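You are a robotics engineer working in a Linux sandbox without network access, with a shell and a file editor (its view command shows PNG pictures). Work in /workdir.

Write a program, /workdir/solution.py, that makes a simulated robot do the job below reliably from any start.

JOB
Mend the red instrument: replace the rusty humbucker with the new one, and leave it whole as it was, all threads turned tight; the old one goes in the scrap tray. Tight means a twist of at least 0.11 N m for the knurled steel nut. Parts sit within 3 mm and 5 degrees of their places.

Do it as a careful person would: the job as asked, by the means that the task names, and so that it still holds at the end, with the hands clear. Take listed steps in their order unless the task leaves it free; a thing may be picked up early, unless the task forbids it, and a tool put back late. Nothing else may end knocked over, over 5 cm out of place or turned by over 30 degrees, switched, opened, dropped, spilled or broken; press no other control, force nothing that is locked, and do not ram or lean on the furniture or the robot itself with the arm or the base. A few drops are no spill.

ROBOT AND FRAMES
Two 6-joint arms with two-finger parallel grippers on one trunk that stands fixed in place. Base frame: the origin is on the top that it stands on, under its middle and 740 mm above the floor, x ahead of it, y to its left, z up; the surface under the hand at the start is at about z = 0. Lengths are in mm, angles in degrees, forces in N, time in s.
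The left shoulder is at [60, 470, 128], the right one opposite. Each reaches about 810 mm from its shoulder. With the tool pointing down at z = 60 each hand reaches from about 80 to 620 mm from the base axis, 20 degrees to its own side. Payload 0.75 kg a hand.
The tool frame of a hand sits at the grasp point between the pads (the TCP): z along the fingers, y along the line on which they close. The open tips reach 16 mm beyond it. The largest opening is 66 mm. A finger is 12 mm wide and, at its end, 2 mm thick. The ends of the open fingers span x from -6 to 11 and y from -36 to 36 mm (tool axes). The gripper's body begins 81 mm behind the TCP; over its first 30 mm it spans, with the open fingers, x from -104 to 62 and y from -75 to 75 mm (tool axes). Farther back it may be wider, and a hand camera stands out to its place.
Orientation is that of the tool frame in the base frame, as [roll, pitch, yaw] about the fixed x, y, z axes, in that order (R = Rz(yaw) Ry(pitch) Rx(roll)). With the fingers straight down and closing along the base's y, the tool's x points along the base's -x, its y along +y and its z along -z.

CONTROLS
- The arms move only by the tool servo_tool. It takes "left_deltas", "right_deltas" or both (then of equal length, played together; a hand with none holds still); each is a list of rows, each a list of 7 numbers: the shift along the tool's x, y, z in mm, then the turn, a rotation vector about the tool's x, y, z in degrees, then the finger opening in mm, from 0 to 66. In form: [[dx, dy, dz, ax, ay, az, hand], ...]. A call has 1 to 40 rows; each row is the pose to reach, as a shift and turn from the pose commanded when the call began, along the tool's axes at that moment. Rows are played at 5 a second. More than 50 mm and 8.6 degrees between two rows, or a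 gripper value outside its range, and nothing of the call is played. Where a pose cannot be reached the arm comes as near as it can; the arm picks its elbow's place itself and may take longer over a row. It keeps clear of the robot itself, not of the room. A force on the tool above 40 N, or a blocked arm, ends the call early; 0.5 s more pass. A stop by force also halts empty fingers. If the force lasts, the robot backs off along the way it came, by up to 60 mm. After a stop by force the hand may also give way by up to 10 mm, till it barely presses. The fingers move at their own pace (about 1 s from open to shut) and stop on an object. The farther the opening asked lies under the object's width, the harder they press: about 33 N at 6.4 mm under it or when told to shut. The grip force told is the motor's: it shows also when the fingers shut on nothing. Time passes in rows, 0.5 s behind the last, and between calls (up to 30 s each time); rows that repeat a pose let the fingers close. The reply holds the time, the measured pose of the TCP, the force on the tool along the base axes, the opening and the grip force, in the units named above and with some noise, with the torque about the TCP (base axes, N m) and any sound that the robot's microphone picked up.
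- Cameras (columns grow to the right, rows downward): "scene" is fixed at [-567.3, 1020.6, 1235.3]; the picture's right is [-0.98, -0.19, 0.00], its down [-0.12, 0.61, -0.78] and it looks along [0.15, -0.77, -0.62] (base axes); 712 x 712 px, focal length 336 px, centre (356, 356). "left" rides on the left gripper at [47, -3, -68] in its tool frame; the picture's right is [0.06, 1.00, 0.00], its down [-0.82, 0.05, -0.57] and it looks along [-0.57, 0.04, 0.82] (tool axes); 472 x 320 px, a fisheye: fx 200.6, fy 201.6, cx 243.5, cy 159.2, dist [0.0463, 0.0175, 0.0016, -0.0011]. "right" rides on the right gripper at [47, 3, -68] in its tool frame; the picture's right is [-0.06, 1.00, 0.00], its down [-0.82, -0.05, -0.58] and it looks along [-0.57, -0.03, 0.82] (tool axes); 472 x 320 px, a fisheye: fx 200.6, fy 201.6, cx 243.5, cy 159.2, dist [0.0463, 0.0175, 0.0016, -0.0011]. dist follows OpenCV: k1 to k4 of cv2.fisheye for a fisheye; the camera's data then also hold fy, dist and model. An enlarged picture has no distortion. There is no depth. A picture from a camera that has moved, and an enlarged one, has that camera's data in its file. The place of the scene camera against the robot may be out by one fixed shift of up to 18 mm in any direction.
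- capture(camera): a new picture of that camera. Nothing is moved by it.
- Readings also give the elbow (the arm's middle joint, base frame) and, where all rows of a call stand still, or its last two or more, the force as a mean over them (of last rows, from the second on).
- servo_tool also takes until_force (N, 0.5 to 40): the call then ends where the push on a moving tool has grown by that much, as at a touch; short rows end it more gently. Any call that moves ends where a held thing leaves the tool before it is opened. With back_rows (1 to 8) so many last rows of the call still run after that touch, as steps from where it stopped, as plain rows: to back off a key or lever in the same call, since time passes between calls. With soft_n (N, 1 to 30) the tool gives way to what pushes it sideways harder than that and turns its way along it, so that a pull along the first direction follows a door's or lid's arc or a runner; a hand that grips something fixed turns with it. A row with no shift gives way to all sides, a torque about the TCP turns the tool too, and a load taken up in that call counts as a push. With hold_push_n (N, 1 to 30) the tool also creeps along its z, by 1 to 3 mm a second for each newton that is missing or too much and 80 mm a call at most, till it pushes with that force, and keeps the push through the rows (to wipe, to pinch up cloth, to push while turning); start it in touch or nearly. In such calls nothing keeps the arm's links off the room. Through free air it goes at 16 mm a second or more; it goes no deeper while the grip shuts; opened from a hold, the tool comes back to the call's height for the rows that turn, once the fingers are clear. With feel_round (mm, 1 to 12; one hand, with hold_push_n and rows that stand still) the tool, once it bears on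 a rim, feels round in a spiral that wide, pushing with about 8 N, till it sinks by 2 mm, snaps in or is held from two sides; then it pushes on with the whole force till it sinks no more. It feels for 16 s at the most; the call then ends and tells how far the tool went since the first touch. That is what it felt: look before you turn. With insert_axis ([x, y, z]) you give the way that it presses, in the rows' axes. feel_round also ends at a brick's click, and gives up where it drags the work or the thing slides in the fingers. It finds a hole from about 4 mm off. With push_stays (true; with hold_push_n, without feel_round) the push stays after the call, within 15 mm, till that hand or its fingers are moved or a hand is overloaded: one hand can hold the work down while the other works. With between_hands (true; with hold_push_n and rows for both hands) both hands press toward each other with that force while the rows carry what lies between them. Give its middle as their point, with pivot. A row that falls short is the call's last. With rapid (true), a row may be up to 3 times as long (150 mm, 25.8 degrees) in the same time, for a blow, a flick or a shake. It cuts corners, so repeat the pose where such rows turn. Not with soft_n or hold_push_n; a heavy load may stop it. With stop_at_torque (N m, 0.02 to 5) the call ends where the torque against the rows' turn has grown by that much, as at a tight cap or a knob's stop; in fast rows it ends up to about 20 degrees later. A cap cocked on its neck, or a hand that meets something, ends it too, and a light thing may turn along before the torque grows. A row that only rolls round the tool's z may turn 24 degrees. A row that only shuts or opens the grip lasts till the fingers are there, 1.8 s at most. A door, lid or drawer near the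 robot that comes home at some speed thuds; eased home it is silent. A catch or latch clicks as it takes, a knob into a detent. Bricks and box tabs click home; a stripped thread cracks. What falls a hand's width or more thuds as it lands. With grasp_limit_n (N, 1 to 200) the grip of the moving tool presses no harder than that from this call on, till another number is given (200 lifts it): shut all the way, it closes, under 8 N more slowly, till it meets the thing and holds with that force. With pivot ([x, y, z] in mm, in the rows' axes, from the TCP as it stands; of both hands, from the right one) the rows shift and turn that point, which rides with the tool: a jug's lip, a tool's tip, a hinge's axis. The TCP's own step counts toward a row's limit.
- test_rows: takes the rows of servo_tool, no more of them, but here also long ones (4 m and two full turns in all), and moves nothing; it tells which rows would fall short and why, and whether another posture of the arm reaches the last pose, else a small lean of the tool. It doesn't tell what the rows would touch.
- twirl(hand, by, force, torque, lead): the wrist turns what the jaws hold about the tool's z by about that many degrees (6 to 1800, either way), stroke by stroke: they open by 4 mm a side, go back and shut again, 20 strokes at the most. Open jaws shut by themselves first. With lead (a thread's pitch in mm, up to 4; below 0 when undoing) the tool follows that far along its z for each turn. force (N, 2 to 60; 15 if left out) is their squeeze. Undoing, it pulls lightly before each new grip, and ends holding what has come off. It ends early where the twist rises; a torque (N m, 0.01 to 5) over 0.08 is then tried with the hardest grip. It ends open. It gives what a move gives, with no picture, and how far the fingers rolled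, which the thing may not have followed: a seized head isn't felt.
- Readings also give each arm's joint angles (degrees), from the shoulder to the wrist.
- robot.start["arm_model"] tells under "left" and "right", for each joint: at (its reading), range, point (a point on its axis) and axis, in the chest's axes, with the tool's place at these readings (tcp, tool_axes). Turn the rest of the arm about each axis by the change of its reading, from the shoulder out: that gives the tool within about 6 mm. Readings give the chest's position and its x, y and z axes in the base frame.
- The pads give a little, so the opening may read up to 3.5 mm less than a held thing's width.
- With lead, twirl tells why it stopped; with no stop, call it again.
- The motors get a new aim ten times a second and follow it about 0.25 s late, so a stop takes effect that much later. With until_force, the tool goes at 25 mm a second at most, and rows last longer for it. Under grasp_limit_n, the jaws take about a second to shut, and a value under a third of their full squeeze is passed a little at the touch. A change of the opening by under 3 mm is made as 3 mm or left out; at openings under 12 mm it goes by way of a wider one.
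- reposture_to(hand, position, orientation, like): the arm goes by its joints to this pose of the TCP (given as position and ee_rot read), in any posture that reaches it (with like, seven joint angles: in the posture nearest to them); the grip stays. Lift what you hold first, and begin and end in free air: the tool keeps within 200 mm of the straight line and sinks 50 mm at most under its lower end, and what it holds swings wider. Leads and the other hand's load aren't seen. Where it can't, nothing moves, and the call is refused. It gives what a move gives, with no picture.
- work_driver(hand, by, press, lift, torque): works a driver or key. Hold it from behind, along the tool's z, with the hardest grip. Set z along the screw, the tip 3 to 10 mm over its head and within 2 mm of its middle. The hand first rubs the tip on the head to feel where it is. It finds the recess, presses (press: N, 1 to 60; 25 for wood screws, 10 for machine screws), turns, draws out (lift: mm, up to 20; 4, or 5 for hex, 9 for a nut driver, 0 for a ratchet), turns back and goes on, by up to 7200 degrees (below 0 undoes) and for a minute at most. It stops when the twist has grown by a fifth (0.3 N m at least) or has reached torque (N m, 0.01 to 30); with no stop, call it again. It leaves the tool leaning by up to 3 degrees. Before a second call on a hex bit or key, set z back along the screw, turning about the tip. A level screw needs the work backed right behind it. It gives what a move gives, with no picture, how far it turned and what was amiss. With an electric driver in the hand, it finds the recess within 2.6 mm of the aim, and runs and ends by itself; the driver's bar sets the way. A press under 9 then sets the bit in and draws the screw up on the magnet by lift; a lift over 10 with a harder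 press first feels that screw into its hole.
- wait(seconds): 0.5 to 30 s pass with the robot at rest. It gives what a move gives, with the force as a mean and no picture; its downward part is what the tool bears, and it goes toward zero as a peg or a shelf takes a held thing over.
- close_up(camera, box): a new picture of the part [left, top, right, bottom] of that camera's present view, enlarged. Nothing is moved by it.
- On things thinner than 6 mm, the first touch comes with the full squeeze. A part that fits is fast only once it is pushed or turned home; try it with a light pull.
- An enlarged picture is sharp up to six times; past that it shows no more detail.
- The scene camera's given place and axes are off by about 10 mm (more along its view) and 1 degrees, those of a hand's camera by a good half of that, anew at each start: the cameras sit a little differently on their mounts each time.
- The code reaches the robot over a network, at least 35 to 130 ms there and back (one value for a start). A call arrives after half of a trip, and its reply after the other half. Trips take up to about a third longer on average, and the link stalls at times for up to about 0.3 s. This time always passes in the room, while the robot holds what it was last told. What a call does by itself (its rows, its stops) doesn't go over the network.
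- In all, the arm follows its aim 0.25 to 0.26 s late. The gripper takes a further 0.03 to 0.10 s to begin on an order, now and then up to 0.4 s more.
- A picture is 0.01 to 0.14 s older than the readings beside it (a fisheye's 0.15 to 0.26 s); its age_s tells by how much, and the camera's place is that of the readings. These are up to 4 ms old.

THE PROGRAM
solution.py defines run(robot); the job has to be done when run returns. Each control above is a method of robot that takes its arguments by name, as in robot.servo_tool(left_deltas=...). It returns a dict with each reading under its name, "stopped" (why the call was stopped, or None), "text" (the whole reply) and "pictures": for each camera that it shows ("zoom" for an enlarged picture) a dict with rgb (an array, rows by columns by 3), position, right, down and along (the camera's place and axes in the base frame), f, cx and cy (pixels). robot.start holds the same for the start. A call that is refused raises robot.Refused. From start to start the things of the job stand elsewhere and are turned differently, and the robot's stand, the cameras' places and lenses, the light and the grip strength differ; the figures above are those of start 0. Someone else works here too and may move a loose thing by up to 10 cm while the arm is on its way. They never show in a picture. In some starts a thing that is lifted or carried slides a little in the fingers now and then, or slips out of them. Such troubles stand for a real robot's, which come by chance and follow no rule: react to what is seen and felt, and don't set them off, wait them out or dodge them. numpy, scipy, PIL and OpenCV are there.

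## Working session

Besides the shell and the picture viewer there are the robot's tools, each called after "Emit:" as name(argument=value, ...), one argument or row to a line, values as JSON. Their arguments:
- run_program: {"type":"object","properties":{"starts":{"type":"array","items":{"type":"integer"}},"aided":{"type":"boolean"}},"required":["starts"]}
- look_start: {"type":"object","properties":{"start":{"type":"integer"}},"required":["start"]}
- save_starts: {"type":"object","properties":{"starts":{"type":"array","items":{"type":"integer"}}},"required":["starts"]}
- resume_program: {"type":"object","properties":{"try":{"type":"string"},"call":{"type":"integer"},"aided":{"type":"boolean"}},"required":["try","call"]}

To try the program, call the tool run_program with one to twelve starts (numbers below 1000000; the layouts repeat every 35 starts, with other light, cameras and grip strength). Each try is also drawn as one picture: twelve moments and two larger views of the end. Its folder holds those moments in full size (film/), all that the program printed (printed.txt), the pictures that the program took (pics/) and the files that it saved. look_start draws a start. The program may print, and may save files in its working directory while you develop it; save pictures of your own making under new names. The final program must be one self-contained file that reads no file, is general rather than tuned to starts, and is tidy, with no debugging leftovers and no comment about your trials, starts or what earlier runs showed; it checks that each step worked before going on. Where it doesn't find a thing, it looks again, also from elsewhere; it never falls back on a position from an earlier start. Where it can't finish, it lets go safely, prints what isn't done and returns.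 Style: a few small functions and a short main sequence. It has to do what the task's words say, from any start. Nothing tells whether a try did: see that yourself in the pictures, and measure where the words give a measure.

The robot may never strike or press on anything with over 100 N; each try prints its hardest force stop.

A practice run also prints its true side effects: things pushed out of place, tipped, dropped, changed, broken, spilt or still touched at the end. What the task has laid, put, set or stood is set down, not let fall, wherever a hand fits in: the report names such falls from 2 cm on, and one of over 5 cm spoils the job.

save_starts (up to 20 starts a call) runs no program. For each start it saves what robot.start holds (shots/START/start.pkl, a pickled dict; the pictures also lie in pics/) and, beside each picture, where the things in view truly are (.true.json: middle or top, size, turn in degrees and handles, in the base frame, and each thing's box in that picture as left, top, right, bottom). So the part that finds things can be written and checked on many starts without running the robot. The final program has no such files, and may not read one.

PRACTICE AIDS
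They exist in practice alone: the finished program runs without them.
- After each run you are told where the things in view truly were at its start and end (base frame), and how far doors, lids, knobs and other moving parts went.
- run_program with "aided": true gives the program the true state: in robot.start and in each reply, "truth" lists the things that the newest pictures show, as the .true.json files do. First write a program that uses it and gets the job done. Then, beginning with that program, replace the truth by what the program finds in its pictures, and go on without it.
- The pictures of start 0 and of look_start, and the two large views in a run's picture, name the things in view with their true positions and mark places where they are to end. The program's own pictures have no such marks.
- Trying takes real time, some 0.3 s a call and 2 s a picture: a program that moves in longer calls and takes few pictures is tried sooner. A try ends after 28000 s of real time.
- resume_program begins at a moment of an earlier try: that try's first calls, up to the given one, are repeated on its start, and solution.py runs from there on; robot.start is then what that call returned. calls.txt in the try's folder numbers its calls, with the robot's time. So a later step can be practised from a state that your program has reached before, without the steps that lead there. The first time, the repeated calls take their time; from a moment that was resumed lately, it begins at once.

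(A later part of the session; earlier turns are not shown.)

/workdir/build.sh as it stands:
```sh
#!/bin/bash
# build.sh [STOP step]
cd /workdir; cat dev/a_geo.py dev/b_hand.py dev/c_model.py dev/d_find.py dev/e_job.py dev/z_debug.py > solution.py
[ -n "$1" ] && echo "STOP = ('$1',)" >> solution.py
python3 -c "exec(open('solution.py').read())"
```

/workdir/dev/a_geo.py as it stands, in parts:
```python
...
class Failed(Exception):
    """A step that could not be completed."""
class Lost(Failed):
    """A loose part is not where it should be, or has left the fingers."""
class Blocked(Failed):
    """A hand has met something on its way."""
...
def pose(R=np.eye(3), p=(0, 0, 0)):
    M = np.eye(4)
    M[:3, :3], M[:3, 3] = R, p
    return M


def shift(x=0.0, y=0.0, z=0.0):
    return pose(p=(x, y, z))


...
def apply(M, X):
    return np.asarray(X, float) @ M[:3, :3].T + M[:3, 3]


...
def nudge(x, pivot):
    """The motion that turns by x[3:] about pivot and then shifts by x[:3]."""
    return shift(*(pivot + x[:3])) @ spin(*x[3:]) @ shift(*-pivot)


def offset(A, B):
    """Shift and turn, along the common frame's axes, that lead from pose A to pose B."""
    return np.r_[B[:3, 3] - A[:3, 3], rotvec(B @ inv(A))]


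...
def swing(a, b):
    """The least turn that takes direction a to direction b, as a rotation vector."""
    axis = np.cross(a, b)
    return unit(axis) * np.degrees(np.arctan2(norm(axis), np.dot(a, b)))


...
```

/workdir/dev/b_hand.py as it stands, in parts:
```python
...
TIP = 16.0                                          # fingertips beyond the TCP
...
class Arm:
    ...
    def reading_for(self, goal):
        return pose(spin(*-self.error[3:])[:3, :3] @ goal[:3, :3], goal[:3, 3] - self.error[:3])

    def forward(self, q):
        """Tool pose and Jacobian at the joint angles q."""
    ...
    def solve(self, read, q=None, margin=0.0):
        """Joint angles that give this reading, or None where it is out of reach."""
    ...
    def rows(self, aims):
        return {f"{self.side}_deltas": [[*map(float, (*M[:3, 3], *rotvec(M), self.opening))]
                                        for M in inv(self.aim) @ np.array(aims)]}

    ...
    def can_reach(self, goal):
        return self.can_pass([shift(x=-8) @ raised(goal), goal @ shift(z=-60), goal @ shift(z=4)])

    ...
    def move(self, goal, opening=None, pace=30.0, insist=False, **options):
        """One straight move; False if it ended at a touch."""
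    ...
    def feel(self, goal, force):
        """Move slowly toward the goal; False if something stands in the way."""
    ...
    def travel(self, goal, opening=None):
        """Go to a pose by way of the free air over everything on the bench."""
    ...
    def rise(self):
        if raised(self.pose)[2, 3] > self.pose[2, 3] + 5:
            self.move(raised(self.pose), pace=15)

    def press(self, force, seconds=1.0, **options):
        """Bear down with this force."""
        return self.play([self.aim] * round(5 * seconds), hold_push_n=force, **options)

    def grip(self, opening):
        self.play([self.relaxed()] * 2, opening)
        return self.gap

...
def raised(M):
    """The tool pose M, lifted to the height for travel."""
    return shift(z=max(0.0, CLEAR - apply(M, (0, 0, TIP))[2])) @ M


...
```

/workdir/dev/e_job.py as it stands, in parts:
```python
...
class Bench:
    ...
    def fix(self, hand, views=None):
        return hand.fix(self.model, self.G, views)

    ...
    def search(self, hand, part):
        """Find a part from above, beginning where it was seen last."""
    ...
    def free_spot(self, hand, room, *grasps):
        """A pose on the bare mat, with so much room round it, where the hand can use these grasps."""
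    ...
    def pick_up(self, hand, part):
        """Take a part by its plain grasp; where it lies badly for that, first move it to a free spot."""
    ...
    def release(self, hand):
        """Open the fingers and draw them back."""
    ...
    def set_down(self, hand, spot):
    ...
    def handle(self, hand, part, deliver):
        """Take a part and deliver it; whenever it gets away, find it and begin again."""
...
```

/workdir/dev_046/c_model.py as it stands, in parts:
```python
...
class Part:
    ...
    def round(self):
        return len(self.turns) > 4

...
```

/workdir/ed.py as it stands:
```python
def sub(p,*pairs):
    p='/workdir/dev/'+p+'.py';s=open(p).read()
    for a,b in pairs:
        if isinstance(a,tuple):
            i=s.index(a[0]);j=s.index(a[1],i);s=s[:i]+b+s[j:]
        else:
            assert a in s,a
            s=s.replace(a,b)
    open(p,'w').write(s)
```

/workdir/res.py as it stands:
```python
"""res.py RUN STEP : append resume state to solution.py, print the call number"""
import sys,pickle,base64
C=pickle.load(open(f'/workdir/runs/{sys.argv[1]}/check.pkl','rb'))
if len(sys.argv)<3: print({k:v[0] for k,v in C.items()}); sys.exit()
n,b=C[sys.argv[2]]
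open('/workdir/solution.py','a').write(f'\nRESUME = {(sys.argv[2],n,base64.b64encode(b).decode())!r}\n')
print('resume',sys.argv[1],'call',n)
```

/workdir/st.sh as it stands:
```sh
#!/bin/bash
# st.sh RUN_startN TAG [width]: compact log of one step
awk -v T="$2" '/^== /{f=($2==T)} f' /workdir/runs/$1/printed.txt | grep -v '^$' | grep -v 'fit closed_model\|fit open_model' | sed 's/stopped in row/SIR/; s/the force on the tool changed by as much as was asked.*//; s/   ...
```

```bash
cd /workdir && cat tr.py; python3 tr.py 047_start16 "new humbucker" new | tail -14; for s in 1 18 26; do echo "--- $s"; ./st.sh 047_start$s new 130 | grep -v 'reach \[\|> fix\|( #' | awk '/fit new_model/{if($5<0.7)next} {print}' | head -70; done
```

```text
"""tr.py RUN NAME : the true track of things of that name, from the logged pictures"""
import sys,pickle
L=pickle.load(open(f'/workdir/runs/{sys.argv[1]}/log.pkl','rb'));last=None
for i,l in enumerate(L):
    T=l['truth'] or [];T=T['things'] if isinstance(T,dict) else T
    if len(sys.argv)>3 and l['tag'] not in sys.argv[3:]:continue
    r=[(t['centre'],t['yaw'],t.get('tilt'),t.get('foot_top_z')) for t in T if sys.argv[2] in t['name'] and 'centre' in t]
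    if r and r!=last: print(i,l['tag'],l['call'],r);last=r
84 new 479 [([286.0, -292.0, 14.0], -54.0, 0, [0.0, 27.0])]
88 new 491 [([286.0, -293.0, 44.0], -54.0, 0, [30.0, 57.0])]
89 new 501 [([206.0, -357.0, 14.0], -91.0, 0, [0.0, 27.0])]
92 new 512 [([207.0, -358.0, 43.0], -91.0, 0, [30.0, 57.0])]
93 new 521 [([370.0, -18.0, 90.0], -90.0, 1, [76.0, 104.0])]
96 new 535 [([366.0, -13.0, 71.0], -90.0, 1, [57.0, 85.0])]
99 new 539 [([366.0, -13.0, 70.0], -90.0, 1, [56.0, 84.0])]
102 new 549 [([371.0, -12.0, 76.0], -89.0, 7, [57.0, 95.0])]
103 new 554 [([366.0, -13.0, 68.0], -90.0, 0, [54.0, 82.0])]
107 new 559 [([366.0, -13.0, 68.0], -90.0, 0, [55.0, 82.0])]
109 new 570 [([368.0, -12.0, 77.0], -89.0, 10, [56.0, 98.0])]
110 new 574 [([366.0, -13.0, 71.0], -90.0, 0, [57.0, 85.0])]
--- 1
== new call 433
 > choose_grasp [ 254.7 -269.5 1.6 -2.3 1.5] [-27.36 -2.4 -0.67 10.94 -14.95 -1.44] 49.4
 r rise [ 509.7 -424.7 136. ] miss [-0.5 -1.2 -3.9] [-0.1 0.4 0.1] gap 48.3 c439 
 r travel [ 250. -338.4 200. ] miss [ 1.2 1.4 -2.6] [-0.7 0.8 -0.1] gap 48.3 c440 
 > tune right sag [ 0.03 -0.05 -0.64 -0.06 0.01 -0. ] friction [0.18 0.62 0.4 0.12 0.23 0.14]
 r travel [ 250. -338.4 200. ] miss [ 0.3 -0. 2.2] [ 0.4 -0.4 -0.1] gap 48.3 c446 
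 > free_spot [ 254. -344. 0. 0. 0.]
 r travel [ 213.6 -282.1 135.2] miss [ 1. -0.7 0.1] [ 0.3 -0.1 0.1] gap 48.3 c453 
 r travel [ 213.6 -282.1 92.2] miss [-0.5 -1.3 1.4] [ 0.4 -0.1 0. ] gap 48.3 c454 
 fit new_model #[93] share 1.00 d [-3.5 -0.21 -1.22] [-0.32 -0.29 0.29]
 r travel [ 220.2 -274.5 50.4] miss [-0.2 -0.7 0.4] [-0. -0.3 0.4] gap 48.3 c456 
 fit new_model #[94] share 0.97 d [ 0.65 0.08 -0.11] [ 0.17 -0.43 0.11]
 r feel [ 225. -271.4 33.4] miss [-0.1 -0. -0.1] [ 0. -0.1 0.1] gap 48.3 c458 
 r grip at [ 224.5 -272. 33.2] j6 -78.3 F [-0.5, 0.7, 2.1] Tz -0.03 gap 39.3 c459 
 r take [ 224.5 -272. 63.2] miss [ 0.5 1. -1.3] [0. 0. 0.1] gap 39.3 c460 
 fit new_model #[95] share 0.88 d [-0.83 -0.41 0.06] [-10.4 0.7 1.48]
 > see_held True [-18.07 -2.64 4.83 10.12 15.33 -2.62]
 r rise [ 223.6 -273.1 135.2] miss [ 0.8 0.3 -0.2] [-0. -0. -0.1] gap 39.3 c462 
 r travel [ 226.4 -346.6 135.2] miss [-0.2 -0.8 -0.8] [-0.5 0.4 0.1] gap 39.3 c463 
 r travel [ 226.4 -346.6 62.2] miss [-0.8 0.8 1.2] [ 0.5 -0.2 -0. ] gap 39.3 c464 
 r feel [ 226.4 -346.6 12.2] miss [ -1. 1.2 -21.3] [ 0.5 -0.2 -0.2] gap 39.1 c466 SIR 10 (right hand): 
 r feel [ 226.4 -346.6 12.2] miss [ -0.6 1.6 -20.9] [ 0.7 -0. -0.4] gap 39.1 c468 SIR 3 (right hand): 
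 r grip at [ 227.1 -348.2 33.1] j6 -53.3 F [-0.6, -1.1, -0.1] Tz -0.04 gap 50.0 c469 
 r release [ 216.5 -354.6 71.2] miss [-0.4 -1. -1.7] [-0.3 0.6 -0.2] gap 50.0 c470 
 fit new_model #[96] share 0.94 d [-0.43 -0.69 -0.15] [ 0.47 0.47 -0.93]
 > choose_grasp [ 254. -346.4 0.7 -0.5 0.5] [ 0. 0. 0. -0. -0. -0.] 49.4
 r rise [ 216.8 -353.7 135.2] miss [ 0.2 1.3 -1.5] [-0.2 0.4 0.1] gap 50.0 c473 
 r travel [ 254.8 -346.1 136. ] miss [-0.7 0.2 2.8] [ 0.1 -0.2 0.2] gap 50.0 c474 
 r travel [ 254.8 -346.1 94.2] miss [-1.6 -0.2 1.5] [ 0.2 -0.2 -0.1] gap 50.0 c475 
 fit new_model #[97] share 1.00 d [ 0.68 -3.7 -0.85] [-1.3 -0.03 -0.35]
 r travel [ 255.1 -349.1 50.1] miss [-1.2 -0.6 1.5] [ 0.1 -0.3 -0.2] gap 50.0 c477 
 fit new_model #[98] share 1.00 d [-0.06 1.33 -0.12] [-0.06 -0.42 0.22]
 r feel [ 254.8 -348.2 33.2] miss [-1. 0.1 0.1] [ 0.1 -0.2 0.1] gap 50.0 c479 
 r grip at [ 255.8 -348.2 32.9] j6 -38.4 F [-3.0, -2.2, 0.8] Tz 0.01 gap 37.4 c480 
 r take [ 255.8 -348.2 62.9] miss [-0.2 0.2 -0.1] [-0.1 0.3 -0. ] gap 37.4 c481 
 fit new_model #[99] share 0.93 d [0.55 0.13 0.17] [ 0.3 -0.33 0.27]
 > see_held True [ 0.43 0.07 -0.38 -0.36 -0.58 -0.25]
 r rise [ 256.1 -348.3 136. ] miss [-0.7 0.1 -1.1] [-0.1 0. -0.2] gap 37.4 c483 
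 r travel [368.2 -8.2 136. ] miss [1.3 2.6 6.4] [ 1. -0.2 0.1] gap 37.4 c484 
 > tune right sag [-0.15 -1.15 -1.19 0.07 0.26 0.08] friction [0.09 0.89 0.4 0.12 0.2 0.2 ]
 r travel [368.2 -8.2 109.1] miss [-0.9 -0.8 -2.3] [-0.3 -0.1 0.2] gap 37.4 c490 
 fit new_model #[102] share 0.89 d [ 0.08 0.01 -0.16] [ 0.09 -0.21 -0.01]
 > see_held True [ 0.29 0.11 -0.33 -0.45 -0.79 -0.25]
 r feel [368.2 -8.2 89.2] miss [-2.1 0.3 3.4] [ 0.2 -0.2 0.3] gap 37.4 c494 
 fit new_model #[105] share 0.88 d [-0.08 -0.17 0.1 ] [-0.59 0.17 -0.1 ]
 > see_held True [ 0.41 -0.19 -0.43 0.14 -0.62 -0.15]
 r feel [368.2 -8.2 89.1] miss [-1.2 -1.3 -0.5] [0.3 0. 0.1] gap 37.4 c502 SIR 3 (right hand): 
 r feel [368.2 -8.2 89.1] miss [-0.7 -1.7 -2.4] [ 0.1 -0.3 0.1] gap 37.4 c504 SIR 3 (right hand): 
 r feel [368.2 -8.2 89.1] miss [-0.5 -1.6 -1.4] [-0.3 -0.1 -0.4] gap 37.4 c506 SIR 3 (right hand): 
Trying again: the right hand met something on its way
 r rise [368.7 -6.7 136. ] miss [-0.3 -0.8 0.8] [ 0.1 -0.1 0.1] gap 37.4 c507 
 r travel [368.2 -8.2 109.1] miss [-0.3 0.2 3. ] [ 0.3 -0.1 0.1] gap 37.4 c508 
 fit new_model #[108] share 0.89 d [ 0.08 0.15 -0.11] [ 0.5 -0.18 0.06]
 > see_held True [ 0.28 0.07 -0.32 -0.36 -0.79 -0.21]
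 r feel [368.2 -8.2 89.2] miss [-1. 1.5 3.4] [ 0.3 -0.4 0. ] gap 37.4 c512 
 fit new_model #[111] share 0.87 d [-0.08 -0.22 0.31] [-0.73 0.38 -0.07]
 > see_held True [ 0.55 -0.31 -0.53 0.37 -0.41 -0.13]
 r feel [368.2 -8.2 89. ] miss [-2.2 1. 2.6] [ 0.2 -0.3 0.1] gap 37.4 c520 
 fit new_model #[114] share 0.87 d [ 0. -0. -0.02] [-0. -0.02 -0. ]
 > see_held True [ 0.53 -0.31 -0.52 0.37 -0.44 -0.13]
 r feel [368.2 -8.2 68. ] miss [ 0.3 1.2 -21.8] [ 0.4 -0.4 -0. ] gap 37.4 c530 SIR 3 (right hand): 
 r press at [367.8 -9.6 70.3] j6 -61.4 F [2.4, 1.5, 9.3] Tz -0.01 gap 37.4 c532 the right tool went since the first touch: [-1.2, 
 r press at [368.8 -9.3 70. ] j6 -61.5 F [0.2, 1.5, 13.0] Tz -0.05 gap 37.4 c534 
 fit new_model #[115] share 0.91 d [-0.66 -0.37 0.85] [-0.43 1.13 -0.11]
 > see_held True [ 1.02 -0.46 -1.2 0.76 0.65 0.01]
 r grip at [368.4 -8.9 71.3] j6 -61.4 F [-0.7, -1.7, -1.8] Tz 0.0 gap 48.3 c536 
 r release [368.2 -10.2 111.3] miss [ 0.5 -0.1 10. ] [ 0.7 -0.4 -0. ] gap 48.3 c537 
 fit new_model #[118] share 0.94 d [ 0.94 -1.27 0.38] [ 0.16 0.03 -0.02]
 > check_seated new humbucker [ 0.94 -1.24 0.38 0.16 0.03 -0.02]
--- 18
== new call 411
 > choose_grasp [ 73.3 -167. -7.2 65.4 4.5] [ 0. -4.87 -0.95 22. -0. -0. ] 49.4
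 r rise [ 317.2 -384.9 136. ] miss [ 0.8 -0.6 -0.8] [0.1 0.1 0.4] gap 48.4 c609 
 r travel [ 250. -338.8 200. ] miss [-0.3 -0.4 -4.5] [-0.6 0.8 -0.2] gap 48.4 c610 
 r travel [ 250. -338.8 200. ] miss [ 0.5 -0.4 1.5] [ 0.2 -0.1 -0. ] gap 48.4 c611 
 > free_spot [ 204. -312. 0. 0.4 0. ]
 r travel [ 95.7 -172. 135.1] miss [-0.5 -0.1 2.3] [ 0.3 -0.1 0.2] gap 48.4 c618 
 r travel [ 95.7 -172. 82.3] miss [-0.8 -0.3 2.3] [0.4 0.2 0.3] gap 48.4 c619 
 fit new_model #[87] share 0.74 d [-1.45 -7.11 10.19] [ 0.52 1.38 -3.04]
 r travel [ 86.5 -167.1 51.6] miss [0.3 0.1 1.4] [ 0.1 0.1 -0.1] gap 48.4 c621 
Trying again: the new humbucker is not where it was
 r grip at [ 83.4 -166.2 51.4] j6 4.6 F [-0.1, 3.2, 3.5] Tz -0.01 gap 58.7 c623 
 r release [ 97. -170.6 88.7] miss [ 0.3 1.1 -0.5] [-0.2 0. -0. ] gap 59.4 c624 
 r rise [ 96.7 -171.7 134.9] miss [-0.1 0.3 -1.4] [-0.1 0.1 0.2] gap 59.4 c626 
 r travel [ 150. -164.3 136. ] miss [ 0.1 -0.2 1.3] [ 0.4 -0.1 0. ] gap 66.0 c627 
 r travel [ 150. -164.3 136. ] miss [ 0.1 0. -0.3] [-0.3 0. 0. ] gap 66.0 c628 
 fit new_model #[92] share 0.99 d [-1.81 -0.97 2.72] [ 0.57 0.76 -1.93]
 > search new humbucker [ 112. -210.8 2.7 68.1 1. ]
 > choose_grasp [ 112. -210.8 2.7 68.1 1. ] [15.36 -0. -0.44 0. 15. 0. ] 49.4
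 r travel [ 250. -338.8 200. ] miss [-0.3 0.2 -3.1] [-0.5 0.3 -0.2] gap 66.0 c662 
 r travel [ 250. -338.8 200. ] miss [ 0.5 -0.3 1.3] [ 0.3 -0.1 -0.1] gap 66.0 c663 
 > free_spot [ 200. -338. 0. 0.4 0. ]
 r travel [ 124.7 -183.1 135.5] miss [0.5 0.2 1.5] [ 0.4 0.2 -0.3] gap 49.0 c668 
 r travel [ 124.7 -183.1 93.9] miss [ 1. -0.8 1.2] [ 0.3 -0.1 0.1] gap 49.0 c669 
 fit new_model #[95] share 1.00 d [-0.17 -0.62 0.11] [-2.85 -0.62 -1.24]
 r travel [ 119.9 -191.9 51.8] miss [-0. -0.7 0.8] [-0. 0.1 -0.1] gap 49.0 c671 
 fit new_model #[96] share 1.00 d [-0.25 1.97 -0.39] [-0.27 -0.62 -0.23]
 r feel [ 117.7 -194.7 34.9] miss [-0.4 0.1 -0.2] [ 0.3 -0.1 -0.2] gap 49.0 c673 
 r grip at [ 118.2 -193.9 34.5] j6 -12.9 F [0.9, 3.2, -0.5] Tz -0.01 gap 37.3 c674 
 r take [ 118.2 -193.9 64.5] miss [0.1 0.5 0.8] [ 0.2 -0.1 -0.2] gap 37.3 c675 
 fit new_model #[97] share 0.99 d [-0.14 1. 0.13] [ 0.13 -0.02 -0.13]
 > see_held True [ 6.1 0.04 1.96 -0.16 -15.33 0.17]
 r rise [ 117.5 -194.3 135.2] miss [-0.1 0.9 0.5] [-0. -0.1 0.3] gap 37.3 c677 
 r travel [ 215.3 -337.8 135.4] miss [ 1. 0.6 -2. ] [-0.1 0.2 -0. ] gap 37.3 c678 
 r travel [ 215.3 -337.8 62.6] miss [-0.7 -0.4 0.6] [ 0.3 -0.2 -0.2] gap 37.3 c679 
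 r feel [ 215.3 -337.8 12.6] miss [ 0.5 -0.5 -20.6] [ 0.3 -0.5 -0.3] gap 37.4 c681 SIR 11 (right hand): 
 r feel [ 215.3 -337.8 12.6] miss [ 0.3 -0.6 -20.5] [ 0.2 -0.4 -0.2] gap 37.4 c683 SIR 3 (right hand): 
 r grip at [ 215.1 -337.2 33. ] j6 -25.9 F [0.5, 1.0, -1.0] Tz 0.04 gap 48.4 c684 
 r release [ 225.9 -336.9 71.5] miss [-0.3 -0. -1.9] [-0.2 0.1 -0.3] gap 48.4 c685 
 fit new_model #[98] share 1.00 d [ 0.97 -1.44 0.48] [-2.14 -1.17 0.45]
 > choose_grasp [ 200.7 -339.5 1. 1.1 2.4] [ 0. 0. 0. 0. -0. -0.] 49.4
 r rise [ 226.4 -336.8 135.4] miss [ 0.6 0.4 -0.7] [ 0.1 -0. 0.2] gap 48.4 c688 
 r travel [ 199.4 -335.8 136. ] miss [ 0.2 0.1 -1.5] [-0.7 0.3 -0.1] gap 48.4 c689 
 r travel [ 199.4 -335.8 94.5] miss [ 0.2 -0.3 0.9] [ 0. -0.2 0.1] gap 48.4 c690 
 fit new_model #[99] share 1.00 d [-3.95 -0.07 -0.23] [1.69 1.19 0.11]
 r travel [ 196.8 -338.7 51.1] miss [ 0.7 -0.2 0.1] [ 0.4 0. -0. ] gap 48.4 c692 
 fit new_model #[100] share 0.96 d [ 1.23 0.38 -0.03] [-0.26 -1.01 -0.3 ]
 r feel [ 197.6 -338.4 34.3] miss [-0.3 -0.2 0.2] [-0. -0.2 0.1] gap 48.4 c694 
 r grip at [ 197.8 -338.1 33.9] j6 -46.2 F [-0.7, -1.3, 1.6] Tz -0.01 gap 37.4 c695 
 r take [ 197.8 -338.1 63.9] miss [ 0. 0. -0.7] [-0.2 -0.1 -0.1] gap 37.4 c696 
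 fit new_model #[101] share 0.97 d [-0.21 -0.02 0.12] [-0.03 0.27 -0.08]
 > see_held True [ 0.11 -0.06 -0.72 0.06 0.05 0.06]
 r rise [ 197.6 -338.1 136. ] miss [ 1.6 0.5 -0.7] [-0.2 0.1 0.1] gap 37.4 c698 
 r travel [370.1 -7.8 136. ] miss [1.2 0.1 9.8] [ 0.9 -0.3 -0.1] gap 37.4 c699 
 > tune right sag [ 0.07 -1.25 -0.91 -0.03 0.16 -0.07] friction [0.09 0.88 0.36 0.17 0.2 0.26]
 r travel [370.1 -7.8 108.8] miss [-0. -0.8 0.7] [ 0.1 -0.1 -0. ] gap 37.4 c705 
 fit new_model #[104] share 0.95 d [ 0.09 0. -0.04] [-0.01 -0.26 0.06]
 > see_held True [-0.03 -0.05 -0.68 0.06 -0.21 0. ]
 r feel [370.1 -7.8 88.8] miss [ 0.1 -2.1 -2. ] [-0.5 0.3 -0. ] gap 37.4 c709 
 fit new_model #[107] share 0.97 d [ 0.03 -0. -0.02] [-0.01 -0.07 0.01]
 > see_held True [-0.08 -0.07 -0.66 0.08 -0.28 -0.01]
 r feel [370.1 -7.8 88.8] miss [-0.1 -2.4 -0.8] [ 0.1 0.4 -0. ] gap 37.4 c716 SIR 3 (right hand): 
Trying again: the right hand met something on its way
 r rise [370.2 -5.5 136. ] miss [-0.2 0.5 0.6] [-0. 0. 0.3] gap 37.4 c717 
 r travel [370.1 -7.8 108.8] miss [ 1. -1.1 8.3] [ 0.8 -0.4 -0.2] gap 37.4 c718 
 fit new_model #[110] share 0.97 d [-0.01 0.01 0. ] [ 0.04 0.03 -0.01]
 > see_held True [-0.06 -0.05 -0.66 0.03 -0.25 -0.01]
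 r feel [370.1 -7.8 88.8] miss [-0.7 -0.2 1.5] [ 0.1 -0.1 0.3] gap 37.4 c722 
 fit new_model #[113] share 0.95 d [-0.02 0.06 0.05] [ 0.18 -0.03 0.08]
 > see_held True [-0.05 0.06 -0.71 -0.15 -0.27 -0.09]
--- 26
== new call 481
 > choose_grasp [ 128.8 -138.5 -2.3 -78.3 0.5] [15.36 0. -0.44 -0. 15. 0. ] 49.4
 r rise [ 380.4 -379.5 136. ] miss [ 1.4 0.7 -1.6] [-0. 0.1 0.1] gap 48.6 c517 
 r travel [ 250. -347.7 200. ] miss [-0.3 -0.2 -3.2] [-0.5 0.2 0.5] gap 48.6 c518 
 r travel [ 250. -347.7 200. ] miss [-1.1 -0.4 -0.4] [-0.2 0. -0.2] gap 48.6 c519 
 > free_spot [ 220. -348. 0. -0.8 0. ]
 r travel [ 134.6 -169.3 135.4] miss [0.8 1.8 3.1] [ 0.5 -0. -0.3] gap 48.6 c524 
 r travel [ 134.6 -169.3 88.5] miss [-0.5 -2.2 -0.6] [-0.2 0.1 -0.1] gap 48.6 c525 
 fit new_model #[92] share 0.98 d [-2.17 3.92 -5.62] [ 1.86 -0.3 2.88]
 r travel [ 131.2 -155.2 41. ] miss [ 0.4 -2. -0.1] [-0.1 -0. -0.1] gap 48.6 c527 
 fit new_model #[93] share 0.97 d [-4.03 -1.85 -1.24] [0.7 0.07 1.05]
 r feel [ 126.6 -152.3 23.1] miss [ 0.1 -0.6 -0.1] [ 0.1 -0.1 -0.3] gap 48.6 c529 
 r grip at [ 126.2 -151.9 22.7] j6 -141.0 F [1.1, 1.6, 0.8] Tz -0.07 gap 37.4 c530 
Trying again: the new humbucker slipped out of the fingers
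 r grip at [ 126.6 -151.8 53.9] j6 -142.0 F [1.2, 0.5, -1.2] Tz -0.03 gap 10.9 c533 
 r release [ 129. -163.6 92.1] miss [-0.8 2.4 -1.2] [ 0.1 0.1 -0.1] gap 10.9 c534 
 r rise [ 129.8 -166. 135.3] miss [ 0.5 1.2 -0.3] [-0.1 -0. 0. ] gap 10.9 c536 
 r travel [ 250. -136.5 200. ] miss [-2.1 0.1 1.8] [ 0.2 -0.2 0.1] gap 66.0 c537 
 r travel [ 250. -136.5 200. ] miss [-1.2 0.2 0.8] [ 0.2 -0.1 0. ] gap 66.0 c538 
 r travel [ 250. -156.5 200. ] miss [-0.3 0.3 1.9] [ 0.5 -0.1 -0.1] gap 66.0 c550 
 > tune right sag [-0.05 -0.83 -0.51 0.2 0.17 0.11] friction [0.1 0.71 0.44 0.2 0.21 0.16]
 r travel [ 250. -156.5 200. ] miss [0.7 1.4 0.3] [-0.1 -0.2 0.1] gap 66.0 c556 
 fit new_model #[107] share 1.00 d [ 7.45 -8.79 1.79] [ 0.38 -0.13 -4.15]
 > search new humbucker [ 129.8 -145. 1.3 -78.5 0.6]
 > choose_grasp [ 129.8 -145. 1.3 -78.5 0.6] [ 3.36 0. -0.44 -0. 15. 0. ] 49.4
 r travel [ 250. -347.7 200. ] miss [ 0.1 0.9 -2.5] [-0.7 0.3 0.2] gap 66.0 c575 
 > tune right sag [ 0.14 -0.28 -0.36 -0.15 -0.15 -0.13] friction [0.18 0.62 0.41 0.12 0.24 0.14]
 r travel [ 250. -347.7 200. ] miss [ 0.2 -1.1 1.6] [ 0.3 -0.4 -0. ] gap 66.0 c581 
 > free_spot [ 220. -348. 0. -0.8 0. ]
 r travel [ 133.5 -164.6 135.4] miss [-0.6 1.8 3.2] [ 0.7 -0. -0.3] gap 48.9 c586 
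 r travel [ 133.5 -164.6 92.1] miss [-0.9 -0. 1.7] [ 0.2 0.1 -0.2] gap 48.9 c587 
 fit new_model #[110] share 0.99 d [-6.96 2.16 -7.74] [ 1.45 -0.69 2.18]
 r travel [ 124.2 -152. 43. ] miss [ 0.2 -0.4 1.2] [0.1 0.2 0.2] gap 48.9 c589 
 fit new_model #[111] share 0.92 d [-2.92 0.42 -0.62] [0.43 0.5 0.93]
 r feel [ 120.7 -146.7 25.9] miss [ 0.9 -0.7 0.2] [-0.2 0. -0.3] gap 48.9 c591 
 r grip at [ 121. -146.4 25.4] j6 -142.0 F [-0.2, 0.5, 4.2] Tz 0.05 gap 37.4 c593 
 r take [ 121. -146.4 55.4] miss [0.1 2.3 0.3] [ 0.5 0.1 -0.1] gap 37.4 c594 
 fit new_model #[112] share 0.94 d [-0.41 -0.38 0.7 ] [ 0.17 0.56 -0.06]
 > see_held True [ -4.77 -0.27 -1.87 0.47 -14.75 0.18]
 r rise [ 120.7 -149.4 135.3] miss [0.9 2. 1.1] [-0.2 0.1 -0.1] gap 37.4 c596 
 r travel [ 223.4 -348. 135.5] miss [-0.4 -2.1 -3.1] [-0.6 0.9 0.2] gap 37.4 c597 
 r travel [ 223.4 -348. 61.8] miss [ 0.6 -0.5 0.3] [0.1 0.1 0.2] gap 37.4 c598 
 r feel [ 223.4 -348. 11.8] miss [ -1.7 -0.7 -16.3] [ 0.1 0.3 -0. ] gap 37.4 c600 SIR 12 (right hand): 
 r feel [ 223.4 -348. 11.8] miss [ -2.1 -1. -16.2] [-0. 0.4 -0.1] gap 37.4 c602 SIR 3 (right hand): 
 r grip at [ 225.8 -346.9 28.2] j6 -30.1 F [-1.6, -1.1, -0.4] Tz 0.02 gap 48.6 c603 
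 r release [ 235.6 -347.4 67. ] miss [-0.4 -1. -0.1] [ 0. 0. -0.] gap 48.6 c604 
 fit new_model #[113] share 1.00 d [-1.12 -1.54 0.62] [ 0.13 2.83 -0.46]
 > choose_grasp [ 220.6 -348.5 -3.2 -1.2 2.4] [ 0. -0. 0. 0. 0. 0.] 49.4
 r travel [ 224.5 -348.7 90.2] miss [-2.7 -0.8 -2.5] [-0.4 0.4 0.2] gap 48.6 c607 
 fit new_model #[114] share 1.00 d [2.4 1.53 0.67] [-0.25 -0.63 -0.62]
 r travel [ 224.7 -347. 47.7] miss [ 0.2 -0.2 0.3] [-0.2 -0.1 -0.3] gap 48.6 c609 
 fit new_model #[115] share 1.00 d [ 0.36 1.97 -0.32] [ 0.56 -0.18 0.75]
 r feel [ 224.5 -345.2 30.6] miss [-0.5 -0.8 -0.6] [0.3 0. 0.2] gap 48.6 c611 
 r grip at [ 224.6 -344.6 31.2] j6 -43.0 F [-1.0, -0.8, 0.7] Tz 0.05 gap 37.4 c612 
 r take [ 224.6 -344.6 61.2] miss [ 0.4 0.2 -0.4] [-0.1 0.1 -0.2] gap 37.4 c613 
 fit new_model #[116] share 0.96 d [0.65 0.12 0.53] [ 0.84 -0.12 0.68]
 > see_held True [-0.71 0.3 0.18 -0.81 -0.13 -0.62]
Trying again: the new humbucker slipped out of the fingers
 r grip at [ 223.9 -344.4 95.4] j6 -40.8 F [2.8, 1.7, -0.9] Tz -0.02 gap 10.9 c617 
 r release [ 224.9 -344.6 135.4] miss [ 0.7 -0.3 -0.6] [-0. 0.2 -0.1] gap 10.9 c618 
 r travel [ 204. -344.2 136. ] miss [-1. 0.7 -1.1] [-0.1 0.1 0.2] gap 65.8 c620 
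 r travel [ 204. -344.2 136. ] miss [-1.1 -0.5 -1. ] [-0.3 0.3 0.2] gap 65.8 c621 
 fit new_model #[119] share 1.00 d [-0.97 3.26 -1.82] [ -0.38 1.24 -10.5 ]
 > search new humbucker [ 222.7 -341. -1.8 -11.1 1.3]
 > choose_grasp [ 222.7 -341. -1.8 -11.1 1.3] [0. 0. 0. 0. 0. 0.] 49.4
 r travel [ 224.8 -340.6 136. ] miss [ 0.9 -0.3 2.9] [ 0.3 -0.4 0.1] gap 49.7 c626 
 r travel [ 224.8 -340.6 91.7] miss [-1.6 0.3 -0.8] [ 0.2 -0.1 0. ] gap 49.7 c627 
 fit new_model #[120] share 1.00 d [-1.24 1.15 -0.35] [0.51 0.26 1.03]
 r travel [ 222.8 -340. 48.1] miss [-1.8 -0.1 -0.9] [ 0.2 -0. 0.2] gap 49.7 c629 
 fit new_model #[121] share 1.00 d [-0.35 1.12 -0.49] [ 0.32 -0.04 0.81]
```

```bash
cd /workdir && python3 tr.py 047_start18 "new humbucker" | head -5;  ./st.sh 047_start18 supplies 130 | grep -v 'fit new' | tr '\n' ';' | sed 's/ r travel/\n r travel/g' | cut -c1-420; ./st.sh 047_start18 nut2 170 | grep -B12 -A6 Trying; ./st.sh 047_start31 refit 150 | grep -B8 -A1 Trying
```

```text
0 find 10 [([61.0, -158.0, 14.0], 154.0, 0, [0.0, 27.0])]
87 new 620 [([99.0, -206.0, 14.0], 157.0, 0, [0.0, 27.0])]
88 new 622 [([105.0, -213.0, 14.0], 157.0, 0, [0.0, 27.0])]
89 new 629 [([106.0, -213.0, 14.0], 157.0, 0, [0.0, 27.0])]
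97 new 676 [([106.0, -214.0, 43.0], 157.0, 0, [29.0, 57.0])]
== supplies call 41; l travel [300. 260. 220.] miss [ 1.4 -1. -3.4] [0.3 0.4 0.1] gap 66.0 c42 ; > tune left sag [-0.02 -0.63 -0.5 0.08 0.15 0. ] friction [0.09 0.62 0.43 0.23 0.18 0.14]; l travel [300. 260. 220.] miss [0.4 0. 0.8] [-0.1 -0.1 0.1] gap 66.0 c48 ;
 r travel [ 260. -260. 200.] miss [ 1. 0.5 -1.8] [-0.4 0.1 0.3] gap 66.0 c49 ;
 r travel [ 260. -260. 200.] miss [0.2 0.1 2.1] [ 0.3 -0.1 -0. ] gap 66.0 c50 ; > fix True [10.54 4.4 -0.28 -3.57 -1.85 6.27]; fit tray_model #[12] share 1.00 d [-1.19 -1.51 -2.95] [ 0.76 -0.43 0.43];  ( #[12] 9 best 1.00 ); > search scrap tray [ 328.9 -387.3 -2.9 10.4 0.9];
 r travel [ 260. -260. 200.] miss [ 0.6 -1. -1.1] [-0.3 0.1 -0.2] gap 66.0 c54 ; > fix True [10.77 4.84 0.25 -3.59 -2.02 6.47];  ( #[15] 9 best 0.22 );  ( #[16] 9 best 0.31 );  ( #[17] 9 best 0.30 );  ( #[18] 9 best 0.29 );  ( #[19] 9 best 0.17 );  ( #[20] 9 best 0.21 );  ( #[21] 9 best 0.25 );  ( #[22] 9 best 0.21 );
 r travel [ 260. -280. 200.] miss [-1.7 0.1 1.3] [ 0.2 -0. -0. ] gap 66.0 c65 ;
 r travel [ 260. -280. 200.] miss [-0.3 0.3 0.5] [ 0.3 -0. 0. ] gap 66.0 c66 ; > fix False [10.77 4.84 0.25 -3.59 -2.02 6.47];  ( #[25] 10 best 1.00 ); > search new humbucker [ 73.3 -167. -7.2 65.4 4.5];
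 l grip at [270.2 -28.4 72. ] j6 -164.5 F [0.5, -0.7, 1.0] Tz -0.04 gap 27.7 c1201 
 l roll at [270.5 -27.5 70. ] j6 165.1 F [0.4, -3.4, 0.5] Tz 0.0 gap 27.7 c1202 
 l feel [271.1 -27.6 71.6] miss [ 0.9 -0.1 3.5] [-0.5 -0.2 -0.1] gap 27.7 c1203 
 l reach [271.1 -27.6 71.6] miss [ 0.9 -0.1 3.5] [-0.2 -0.1 -0.1] gap 27.7 c1204 
 l reach [271.2 -27.6 71.6] miss [ 1.8 -1.7 3.2] [-0.4 -0.3 -0. ] gap 27.7 c1205 
 l reach [271.1 -27.6 71.6] miss [ 0.3 -0.1 -1.5] [-0.2 -0.1 0. ] gap 27.7 c1206 
 l reach [270.9 -27.7 71.6] miss [ 0.2 -1.3 1.7] [-0.3 -0.1 -0. ] gap 27.7 c1207 
 l reach [271.2 -27.6 71.6] miss [0.4 0. 0.1] [-0.1 0. 0. ] gap 27.7 c1208 
 l grip at [269.9 -28.8 71.5] j6 165.1 F [-1.3, 3.6, -0.7] Tz -0.03 gap 15.8 c1209 
 l roll at [270.7 -28.5 70.7] j6 -164.4 F [-2.9, 6.4, 0.0] Tz -0.03 gap 15.7 c1210 
 l grip at [269.6 -27.2 68.5] j6 -164.3 F [-3.0, 6.5, -0.6] Tz -0.02 gap 27.7 c1211 
 l feel [270.3 -26.6 71.3] miss [0.6 1.1 3.3] [-0.1 0. -0. ] gap 27.7 c1213 SIR 3 (left hand): 
Trying again: the left hand met something on its way
 l grip at [271.7 -27. 68. ] j6 -164.3 F [1.3, -2.5, 3.0] Tz 0.0 gap 38.6 c1214 
 l release [271.5 -27.1 108. ] miss [ 0. -0.7 9.3] [-0.9 -0.4 0. ] gap 38.8 c1215 
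 l rise [271.5 -26.4 136. ] miss [0.1 0. 3.5] [-0.5 -0.3 -0.1] gap 38.8 c1217 
 l roll at [271.3 -27.3 130.6] j6 65.5 F [-0.2, 1.7, -0.3] Tz -0.01 gap 38.8 c1218 
 l move [270.2 80. 200. ] miss [-0.6 0.1 1.7] [-0.1 -0. -0.3] gap 65.8 c1219 
 l travel [270.2 80. 200. ] miss [-0.6 0.1 1.7] [-0.1 -0. -0.3] gap 65.8 c1219 
 l travel [431.5 -52. 133.9] miss [4.5 3.2 2.3] [-0.4 -0.3 0.6] gap 11.2 c538 
 > tune left sag [-0.01 -1.23 -1.19 0.14 0.49 0.46] friction [0.09 0.77 0.34 0.19 0.35 0.25]
 l travel [431.5 -52. 121.8] miss [-0.6 1.3 -1.6] [-0.1 -0.1 0. ] gap 11.2 c544 
 fit plate_model #[111] share 0.99 d [ 0.58 -1.78 -6.13] [ 0.92 -0.87 0.19]
 > see_held True [ 1.77 0.06 6.72 -0.77 0.83 0.25]
 l feel [431.2 -50.1 106.9] miss [-1. 1.3 -1. ] [-0.6 0.3 0.5] gap 11.2 c547 SIR 6 (left hand): 
 l feel [431.2 -50.1 106.9] miss [-0.5 0.5 1.8] [-0.6 0.1 0.4] gap 11.2 c549 SIR 3 (left hand): 
 l feel [431.2 -50.1 106.9] miss [-0.3 0.2 -0.3] [-0.4 0.1 0.5] gap 11.2 c551 SIR 3 (left hand): 
Trying again: the left hand met something on its way
 l rise [431.5 -50.3 133.8] miss [-0.3 0.3 -4.4] [-0.2 -0.1 -0. ] gap 11.2 c552 
```

```bash
cd /workdir && python3 - <<'E'
from ed import sub
sub('b_hand',
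(('    def can_pass','    def play'),'''    def can_reach(self, goal):
        """Whether the arm gets to the goal from above, clear of the robot's own body."""
        way = [self.reading_for(M) for M in (shift(x=-8) @ raised(goal), goal @ shift(z=-60), goal @ shift(z=4))]
        if any(self.solve(M, margin=6) is None for M in way):
            return False
        return "every row is in reach" in self.robot.test_rows(**self.rows(way))["text"]

'''),
('raise Failed(f"the {self.side} hand cannot reach','raise Blocked(f"the {self.side} hand cannot reach'),
(('    def feel(self','            J = self.forward(self.joints)[1]'),'''    def feel(self, goal, force):
        """Move slowly toward the goal; False if something stands in the way, and not just friction."""
        stuck = 0
        for _ in range(6):
            before = self.pose
            if self.move(goal, pace=4, until_force=force + 4 * stuck):
                return True
            stuck = stuck + 1 if norm(offset(before, self.pose)[:3]) < 2 else 0
            if stuck == 2:
                break
        return False

    def reach(self, goal, within, point=(0, 0, TIP)):
        """Move gently to the goal, and then exactly."""
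        def far():
            return norm(offset(self.pose, goal)[:3]) > 5
        if far() and not self.feel(goal, 14) and far():
            raise Blocked(f"the {self.side} hand met something on its way")
        self.home_in(goal, within, point)

    def home_in(self, goal, within, point):
        """Correct until a point of the tool lies within (sideways, height) of its goal."""
        for _ in range(12):
            miss = offset(self.pose @ shift(*point), goal @ shift(*point))
            level = norm(miss[3:]) < 1.2
            if level and norm(miss[:2]) < within[0] and abs(miss[2]) < within[1]:
                return
'''),
('            if norm(miss) < 5:                      # joints','            if level and norm(miss) < 5:            # joints'),
(('    def rise(self','    def press'),'''    def rise(self):
        """Go straight up to the height for travel, or as far as the arm reaches."""
        for lift in np.arange(raised(self.pose)[2, 3] - self.pose[2, 3], 5, -8):
            if self.solve(self.reading_for(shift(z=lift) @ self.pose)) is not None:
                return self.move(shift(z=lift) @ self.pose, pace=15)

'''),
('''    def see_held(self''','''    def holds_askew(self):
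        return norm(swing(self.held[:3, 2], inv(self.part.grasp)[:3, 2])) > 8

    def see_held(self'''),
)
sub('d_find',
(('def lookouts','    for dx, dy, lean'),'''def lookouts(hand, near):
    """Poses from which the hand's camera sees the bench round a point, then farther off."""
    side = 1 if hand.side == "left" else -1
'''))
sub('e_job',
('''        for lookout in lookouts(hand, near, closely=bool(last)):
''','''        hand.rise()
        here = [hand.pose] if last and norm(hand.pose[:2, 3] - near) < 90 else []
        for lookout in [*here, *lookouts(hand, near)]:
'''),
(('''        if abs(hand.grip(0) - part.width) > 2.5:
            raise Lost(f"the fingers missed''','        hand.part, hand.held = part, held'),'''        excess = hand.grip(0) - part.width
        held = inv(hand.pose) @ part.pose
        slant, middle = swing(held[:3, 1], (0, 1, 0)), apply(held, part.middle)
        if part is self.plate:
            slant = 0 * slant
        elif excess < 1:                            # the fingers have centred it and lie flat on its flanks
            held = nudge(np.r_[0, -middle[1], 0, slant], middle) @ held
        if not -2.5 < excess < 2.5 + norm(slant) / 8:
            raise Lost(f"the fingers missed the {part.name}")
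'''),
(('    def handle(','    def check_seated'),'''    def handle(self, hand, part, deliver):
        """Take a part and deliver it; whenever it gets away, find it and begin again."""
        for attempt in range(10):
            try:
                if attempt and hand.part is not part:
                    self.release(hand)
                    self.search(hand, part)
                elif attempt:
                    hand.rise()
                    if part is not self.plate and hand.holds_askew():
                        self.set_down(hand, self.free_spot(hand, part.width + 16, inv(hand.held), part.grasp))
                if hand.part is not part:
                    self.pick_up(hand, part)
                return deliver()
            except (Lost, Blocked) as trouble:
                print("Trying again:", trouble)
        raise Failed(f"the {part.name} got away again and again")

    def insert(self, hand, seat, entry, watcher=None, point=(0, 0, 0)):
        """Lower the held part onto its seat, step by step; where it catches on a rim, aim again or feel round."""
        def observe():
            if not watcher:
                self.fix(hand)
            hand.see_held(watcher)

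        def goal(height):
            return shift(z=height) @ seat @ inv(hand.held)

        def miss():
            return offset(seat @ shift(*point), hand.pose @ hand.held @ shift(*point))

        def seated():
            return norm(miss()[:2]) < 3 and miss()[2] < hand.part.slack

        def lower():
            for height in range(entry - 7, 2, -7):
                hand.home_in(goal(height), (0.9, 2), apply(hand.held, point))
                hand.see_held(watcher)
                if miss()[2] > height + 3.5 or norm(miss()[3:5]) > 4:
                    return
            hand.feel(goal(-1), 8)

        hand.travel(goal(entry + 22))
        observe()
        for attempt in range(6):
            if not watcher and hand.holds_askew():
                raise Blocked(f"the {hand.part.name} has turned in the fingers")
            for height, within in ((entry + 4, (1.5, 2.5)), (entry, (0.7, 1.5))):
                hand.reach(goal(height), within, apply(hand.held, point))
                observe()
            lower()
            upright = (hand.aim[:3, :3].T @ (0, 0, -1)).tolist()
            if attempt and not seated():
                hand.press(5, feel_round=3, insert_axis=upright)
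            if seated():
                hand.press(5, insert_axis=upright)
                hand.see_held(watcher)
                if seated():
                    return
            hand.move(shift(z=entry + 6 - miss()[2]) @ hand.pose, pace=4)
            hand.see_held(watcher)
        raise Blocked(f"the {hand.part.name} does not go into its place")

'''),
('bench.insert(hand, bench.new.seat, 20)','bench.insert(hand, bench.new.seat, 17)'),
('bench.insert(hand, bench.G, 31, watcher','bench.insert(hand, bench.G, 29, watcher'),
('20 if k < 2 else 9)','20 if k < 2 else 8)'),
)
E
./build.sh; grep -n 'reach(' dev/e_job.py
```

```text
91:                if all(hand.can_reach(spot @ grasp) for grasp in grasps):
104:                    if clearance(apply(goal, hand_shape(opening)), obstacles) > need and hand.can_reach(goal):
119:        hand.reach(part.pose @ grasp, (1.0, 1.5))
143:        hand.reach(nut.seat @ shift(z=2) @ nut.grasp, (1, 1.5))
242:                hand.reach(goal(height), within, apply(hand.held, point))
293:            hand.reach(goal, (1, 1.3))
458:            hand.reach(shift(z=4) @ top, (1, 2))
```

```bash
cd /workdir && python3 - <<'E'
from ed import sub
sub('e_job',
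(('        slant, middle = swing(held','        hand.part, hand.held = part, held'),'''        slant, middle = swing((held @ part.grasp)[:3, 1], (0, 1, 0)), apply(held, part.middle)
        if not -2.5 < excess < 2.5 + norm(slant) / 8:
            raise Lost(f"the fingers missed the {part.name}")
        if excess < 1 and part is not self.plate:   # the fingers have centred it and lie flat on its flanks
            held = nudge(np.r_[0, -middle[1], 0, slant], middle) @ held
'''))
E
./build.sh nut1; python3 res.py 047_start16 new
```

```text
resume 047_start16 call 474
```

Emit:
resume_program(
  try="047_start16",
  call=474,
  aided=true,
)

```text
start 16: the program ran to its end; ended at 992 s after 268 calls; force stops 0; side effects: none; picture: runs/048_start16/film.png
truly, at the start (base frame, mm): new humbucker middle [286.0, -292.0, 14.0], turned -54.0 degrees; scratch plate middle [349.0, 17.0, 58.0], turned -90.0 degrees; knurled steel nut middle [277.0, 65.0, 56.0], turned -90.0 degrees; knurled steel nut middle [270.0, 15.0, 56.0], turned -90.0 degrees; knurled steel nut middle [266.0, -33.0, 56.0], turned -90.0 degrees; dome knob middle [277.0, 65.0, 71.0], turned -90.0 degrees; dome knob middle [270.0, 15.0, 71.0], turned -90.0 degrees; rusty humbucker middle [366.0, -13.0, 50.0], turned -90.0 degrees; scrap tray top [374.0, -421.0, 4.0], turned -96.0 degrees; scrap tray middle [374.0, -421.0, 15.0], turned -96.0 degrees; bass tuner middle [202.0, 325.0, 28.0], turned -92.0 degrees; leaflet middle [598.0, -184.0, 133.0], turned -89.0 degrees
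truly, at the end (base frame, mm): new humbucker middle [366.0, -13.0, 50.0], turned -90.0 degrees; scratch plate middle [349.0, 16.0, 58.0], turned -90.0 degrees; knurled steel nut middle [277.0, 65.0, 56.0], turned -87.0 degrees; knurled steel nut middle [203.0, 232.0, 4.0], turned -38.0 degrees; dome knob middle [248.0, 177.0, 9.0], turned -90.0 degrees; dome knob middle [203.0, 185.0, 9.0], turned -90.0 degrees; rusty humbucker middle [363.0, -422.0, 18.0], turned 174.0 degrees; scrap tray top [374.0, -421.0, 4.0], turned -96.0 degrees; scrap tray middle [374.0, -421.0, 15.0], turned -96.0 degrees; bass tuner middle [202.0, 325.0, 28.0], turned -92.0 degrees; leaflet middle [598.0, -184.0, 133.0], turned -89.0 degrees; bass tuner middle [204.0, 440.0, 28.0], turned -88.0 degrees; folded teal t-shirt middle [324.0, -648.0, 31.0], turned -89.0 degrees; folded teal t-shirt middle [327.0, -644.0, 10.0], turned -91.0 degrees
```

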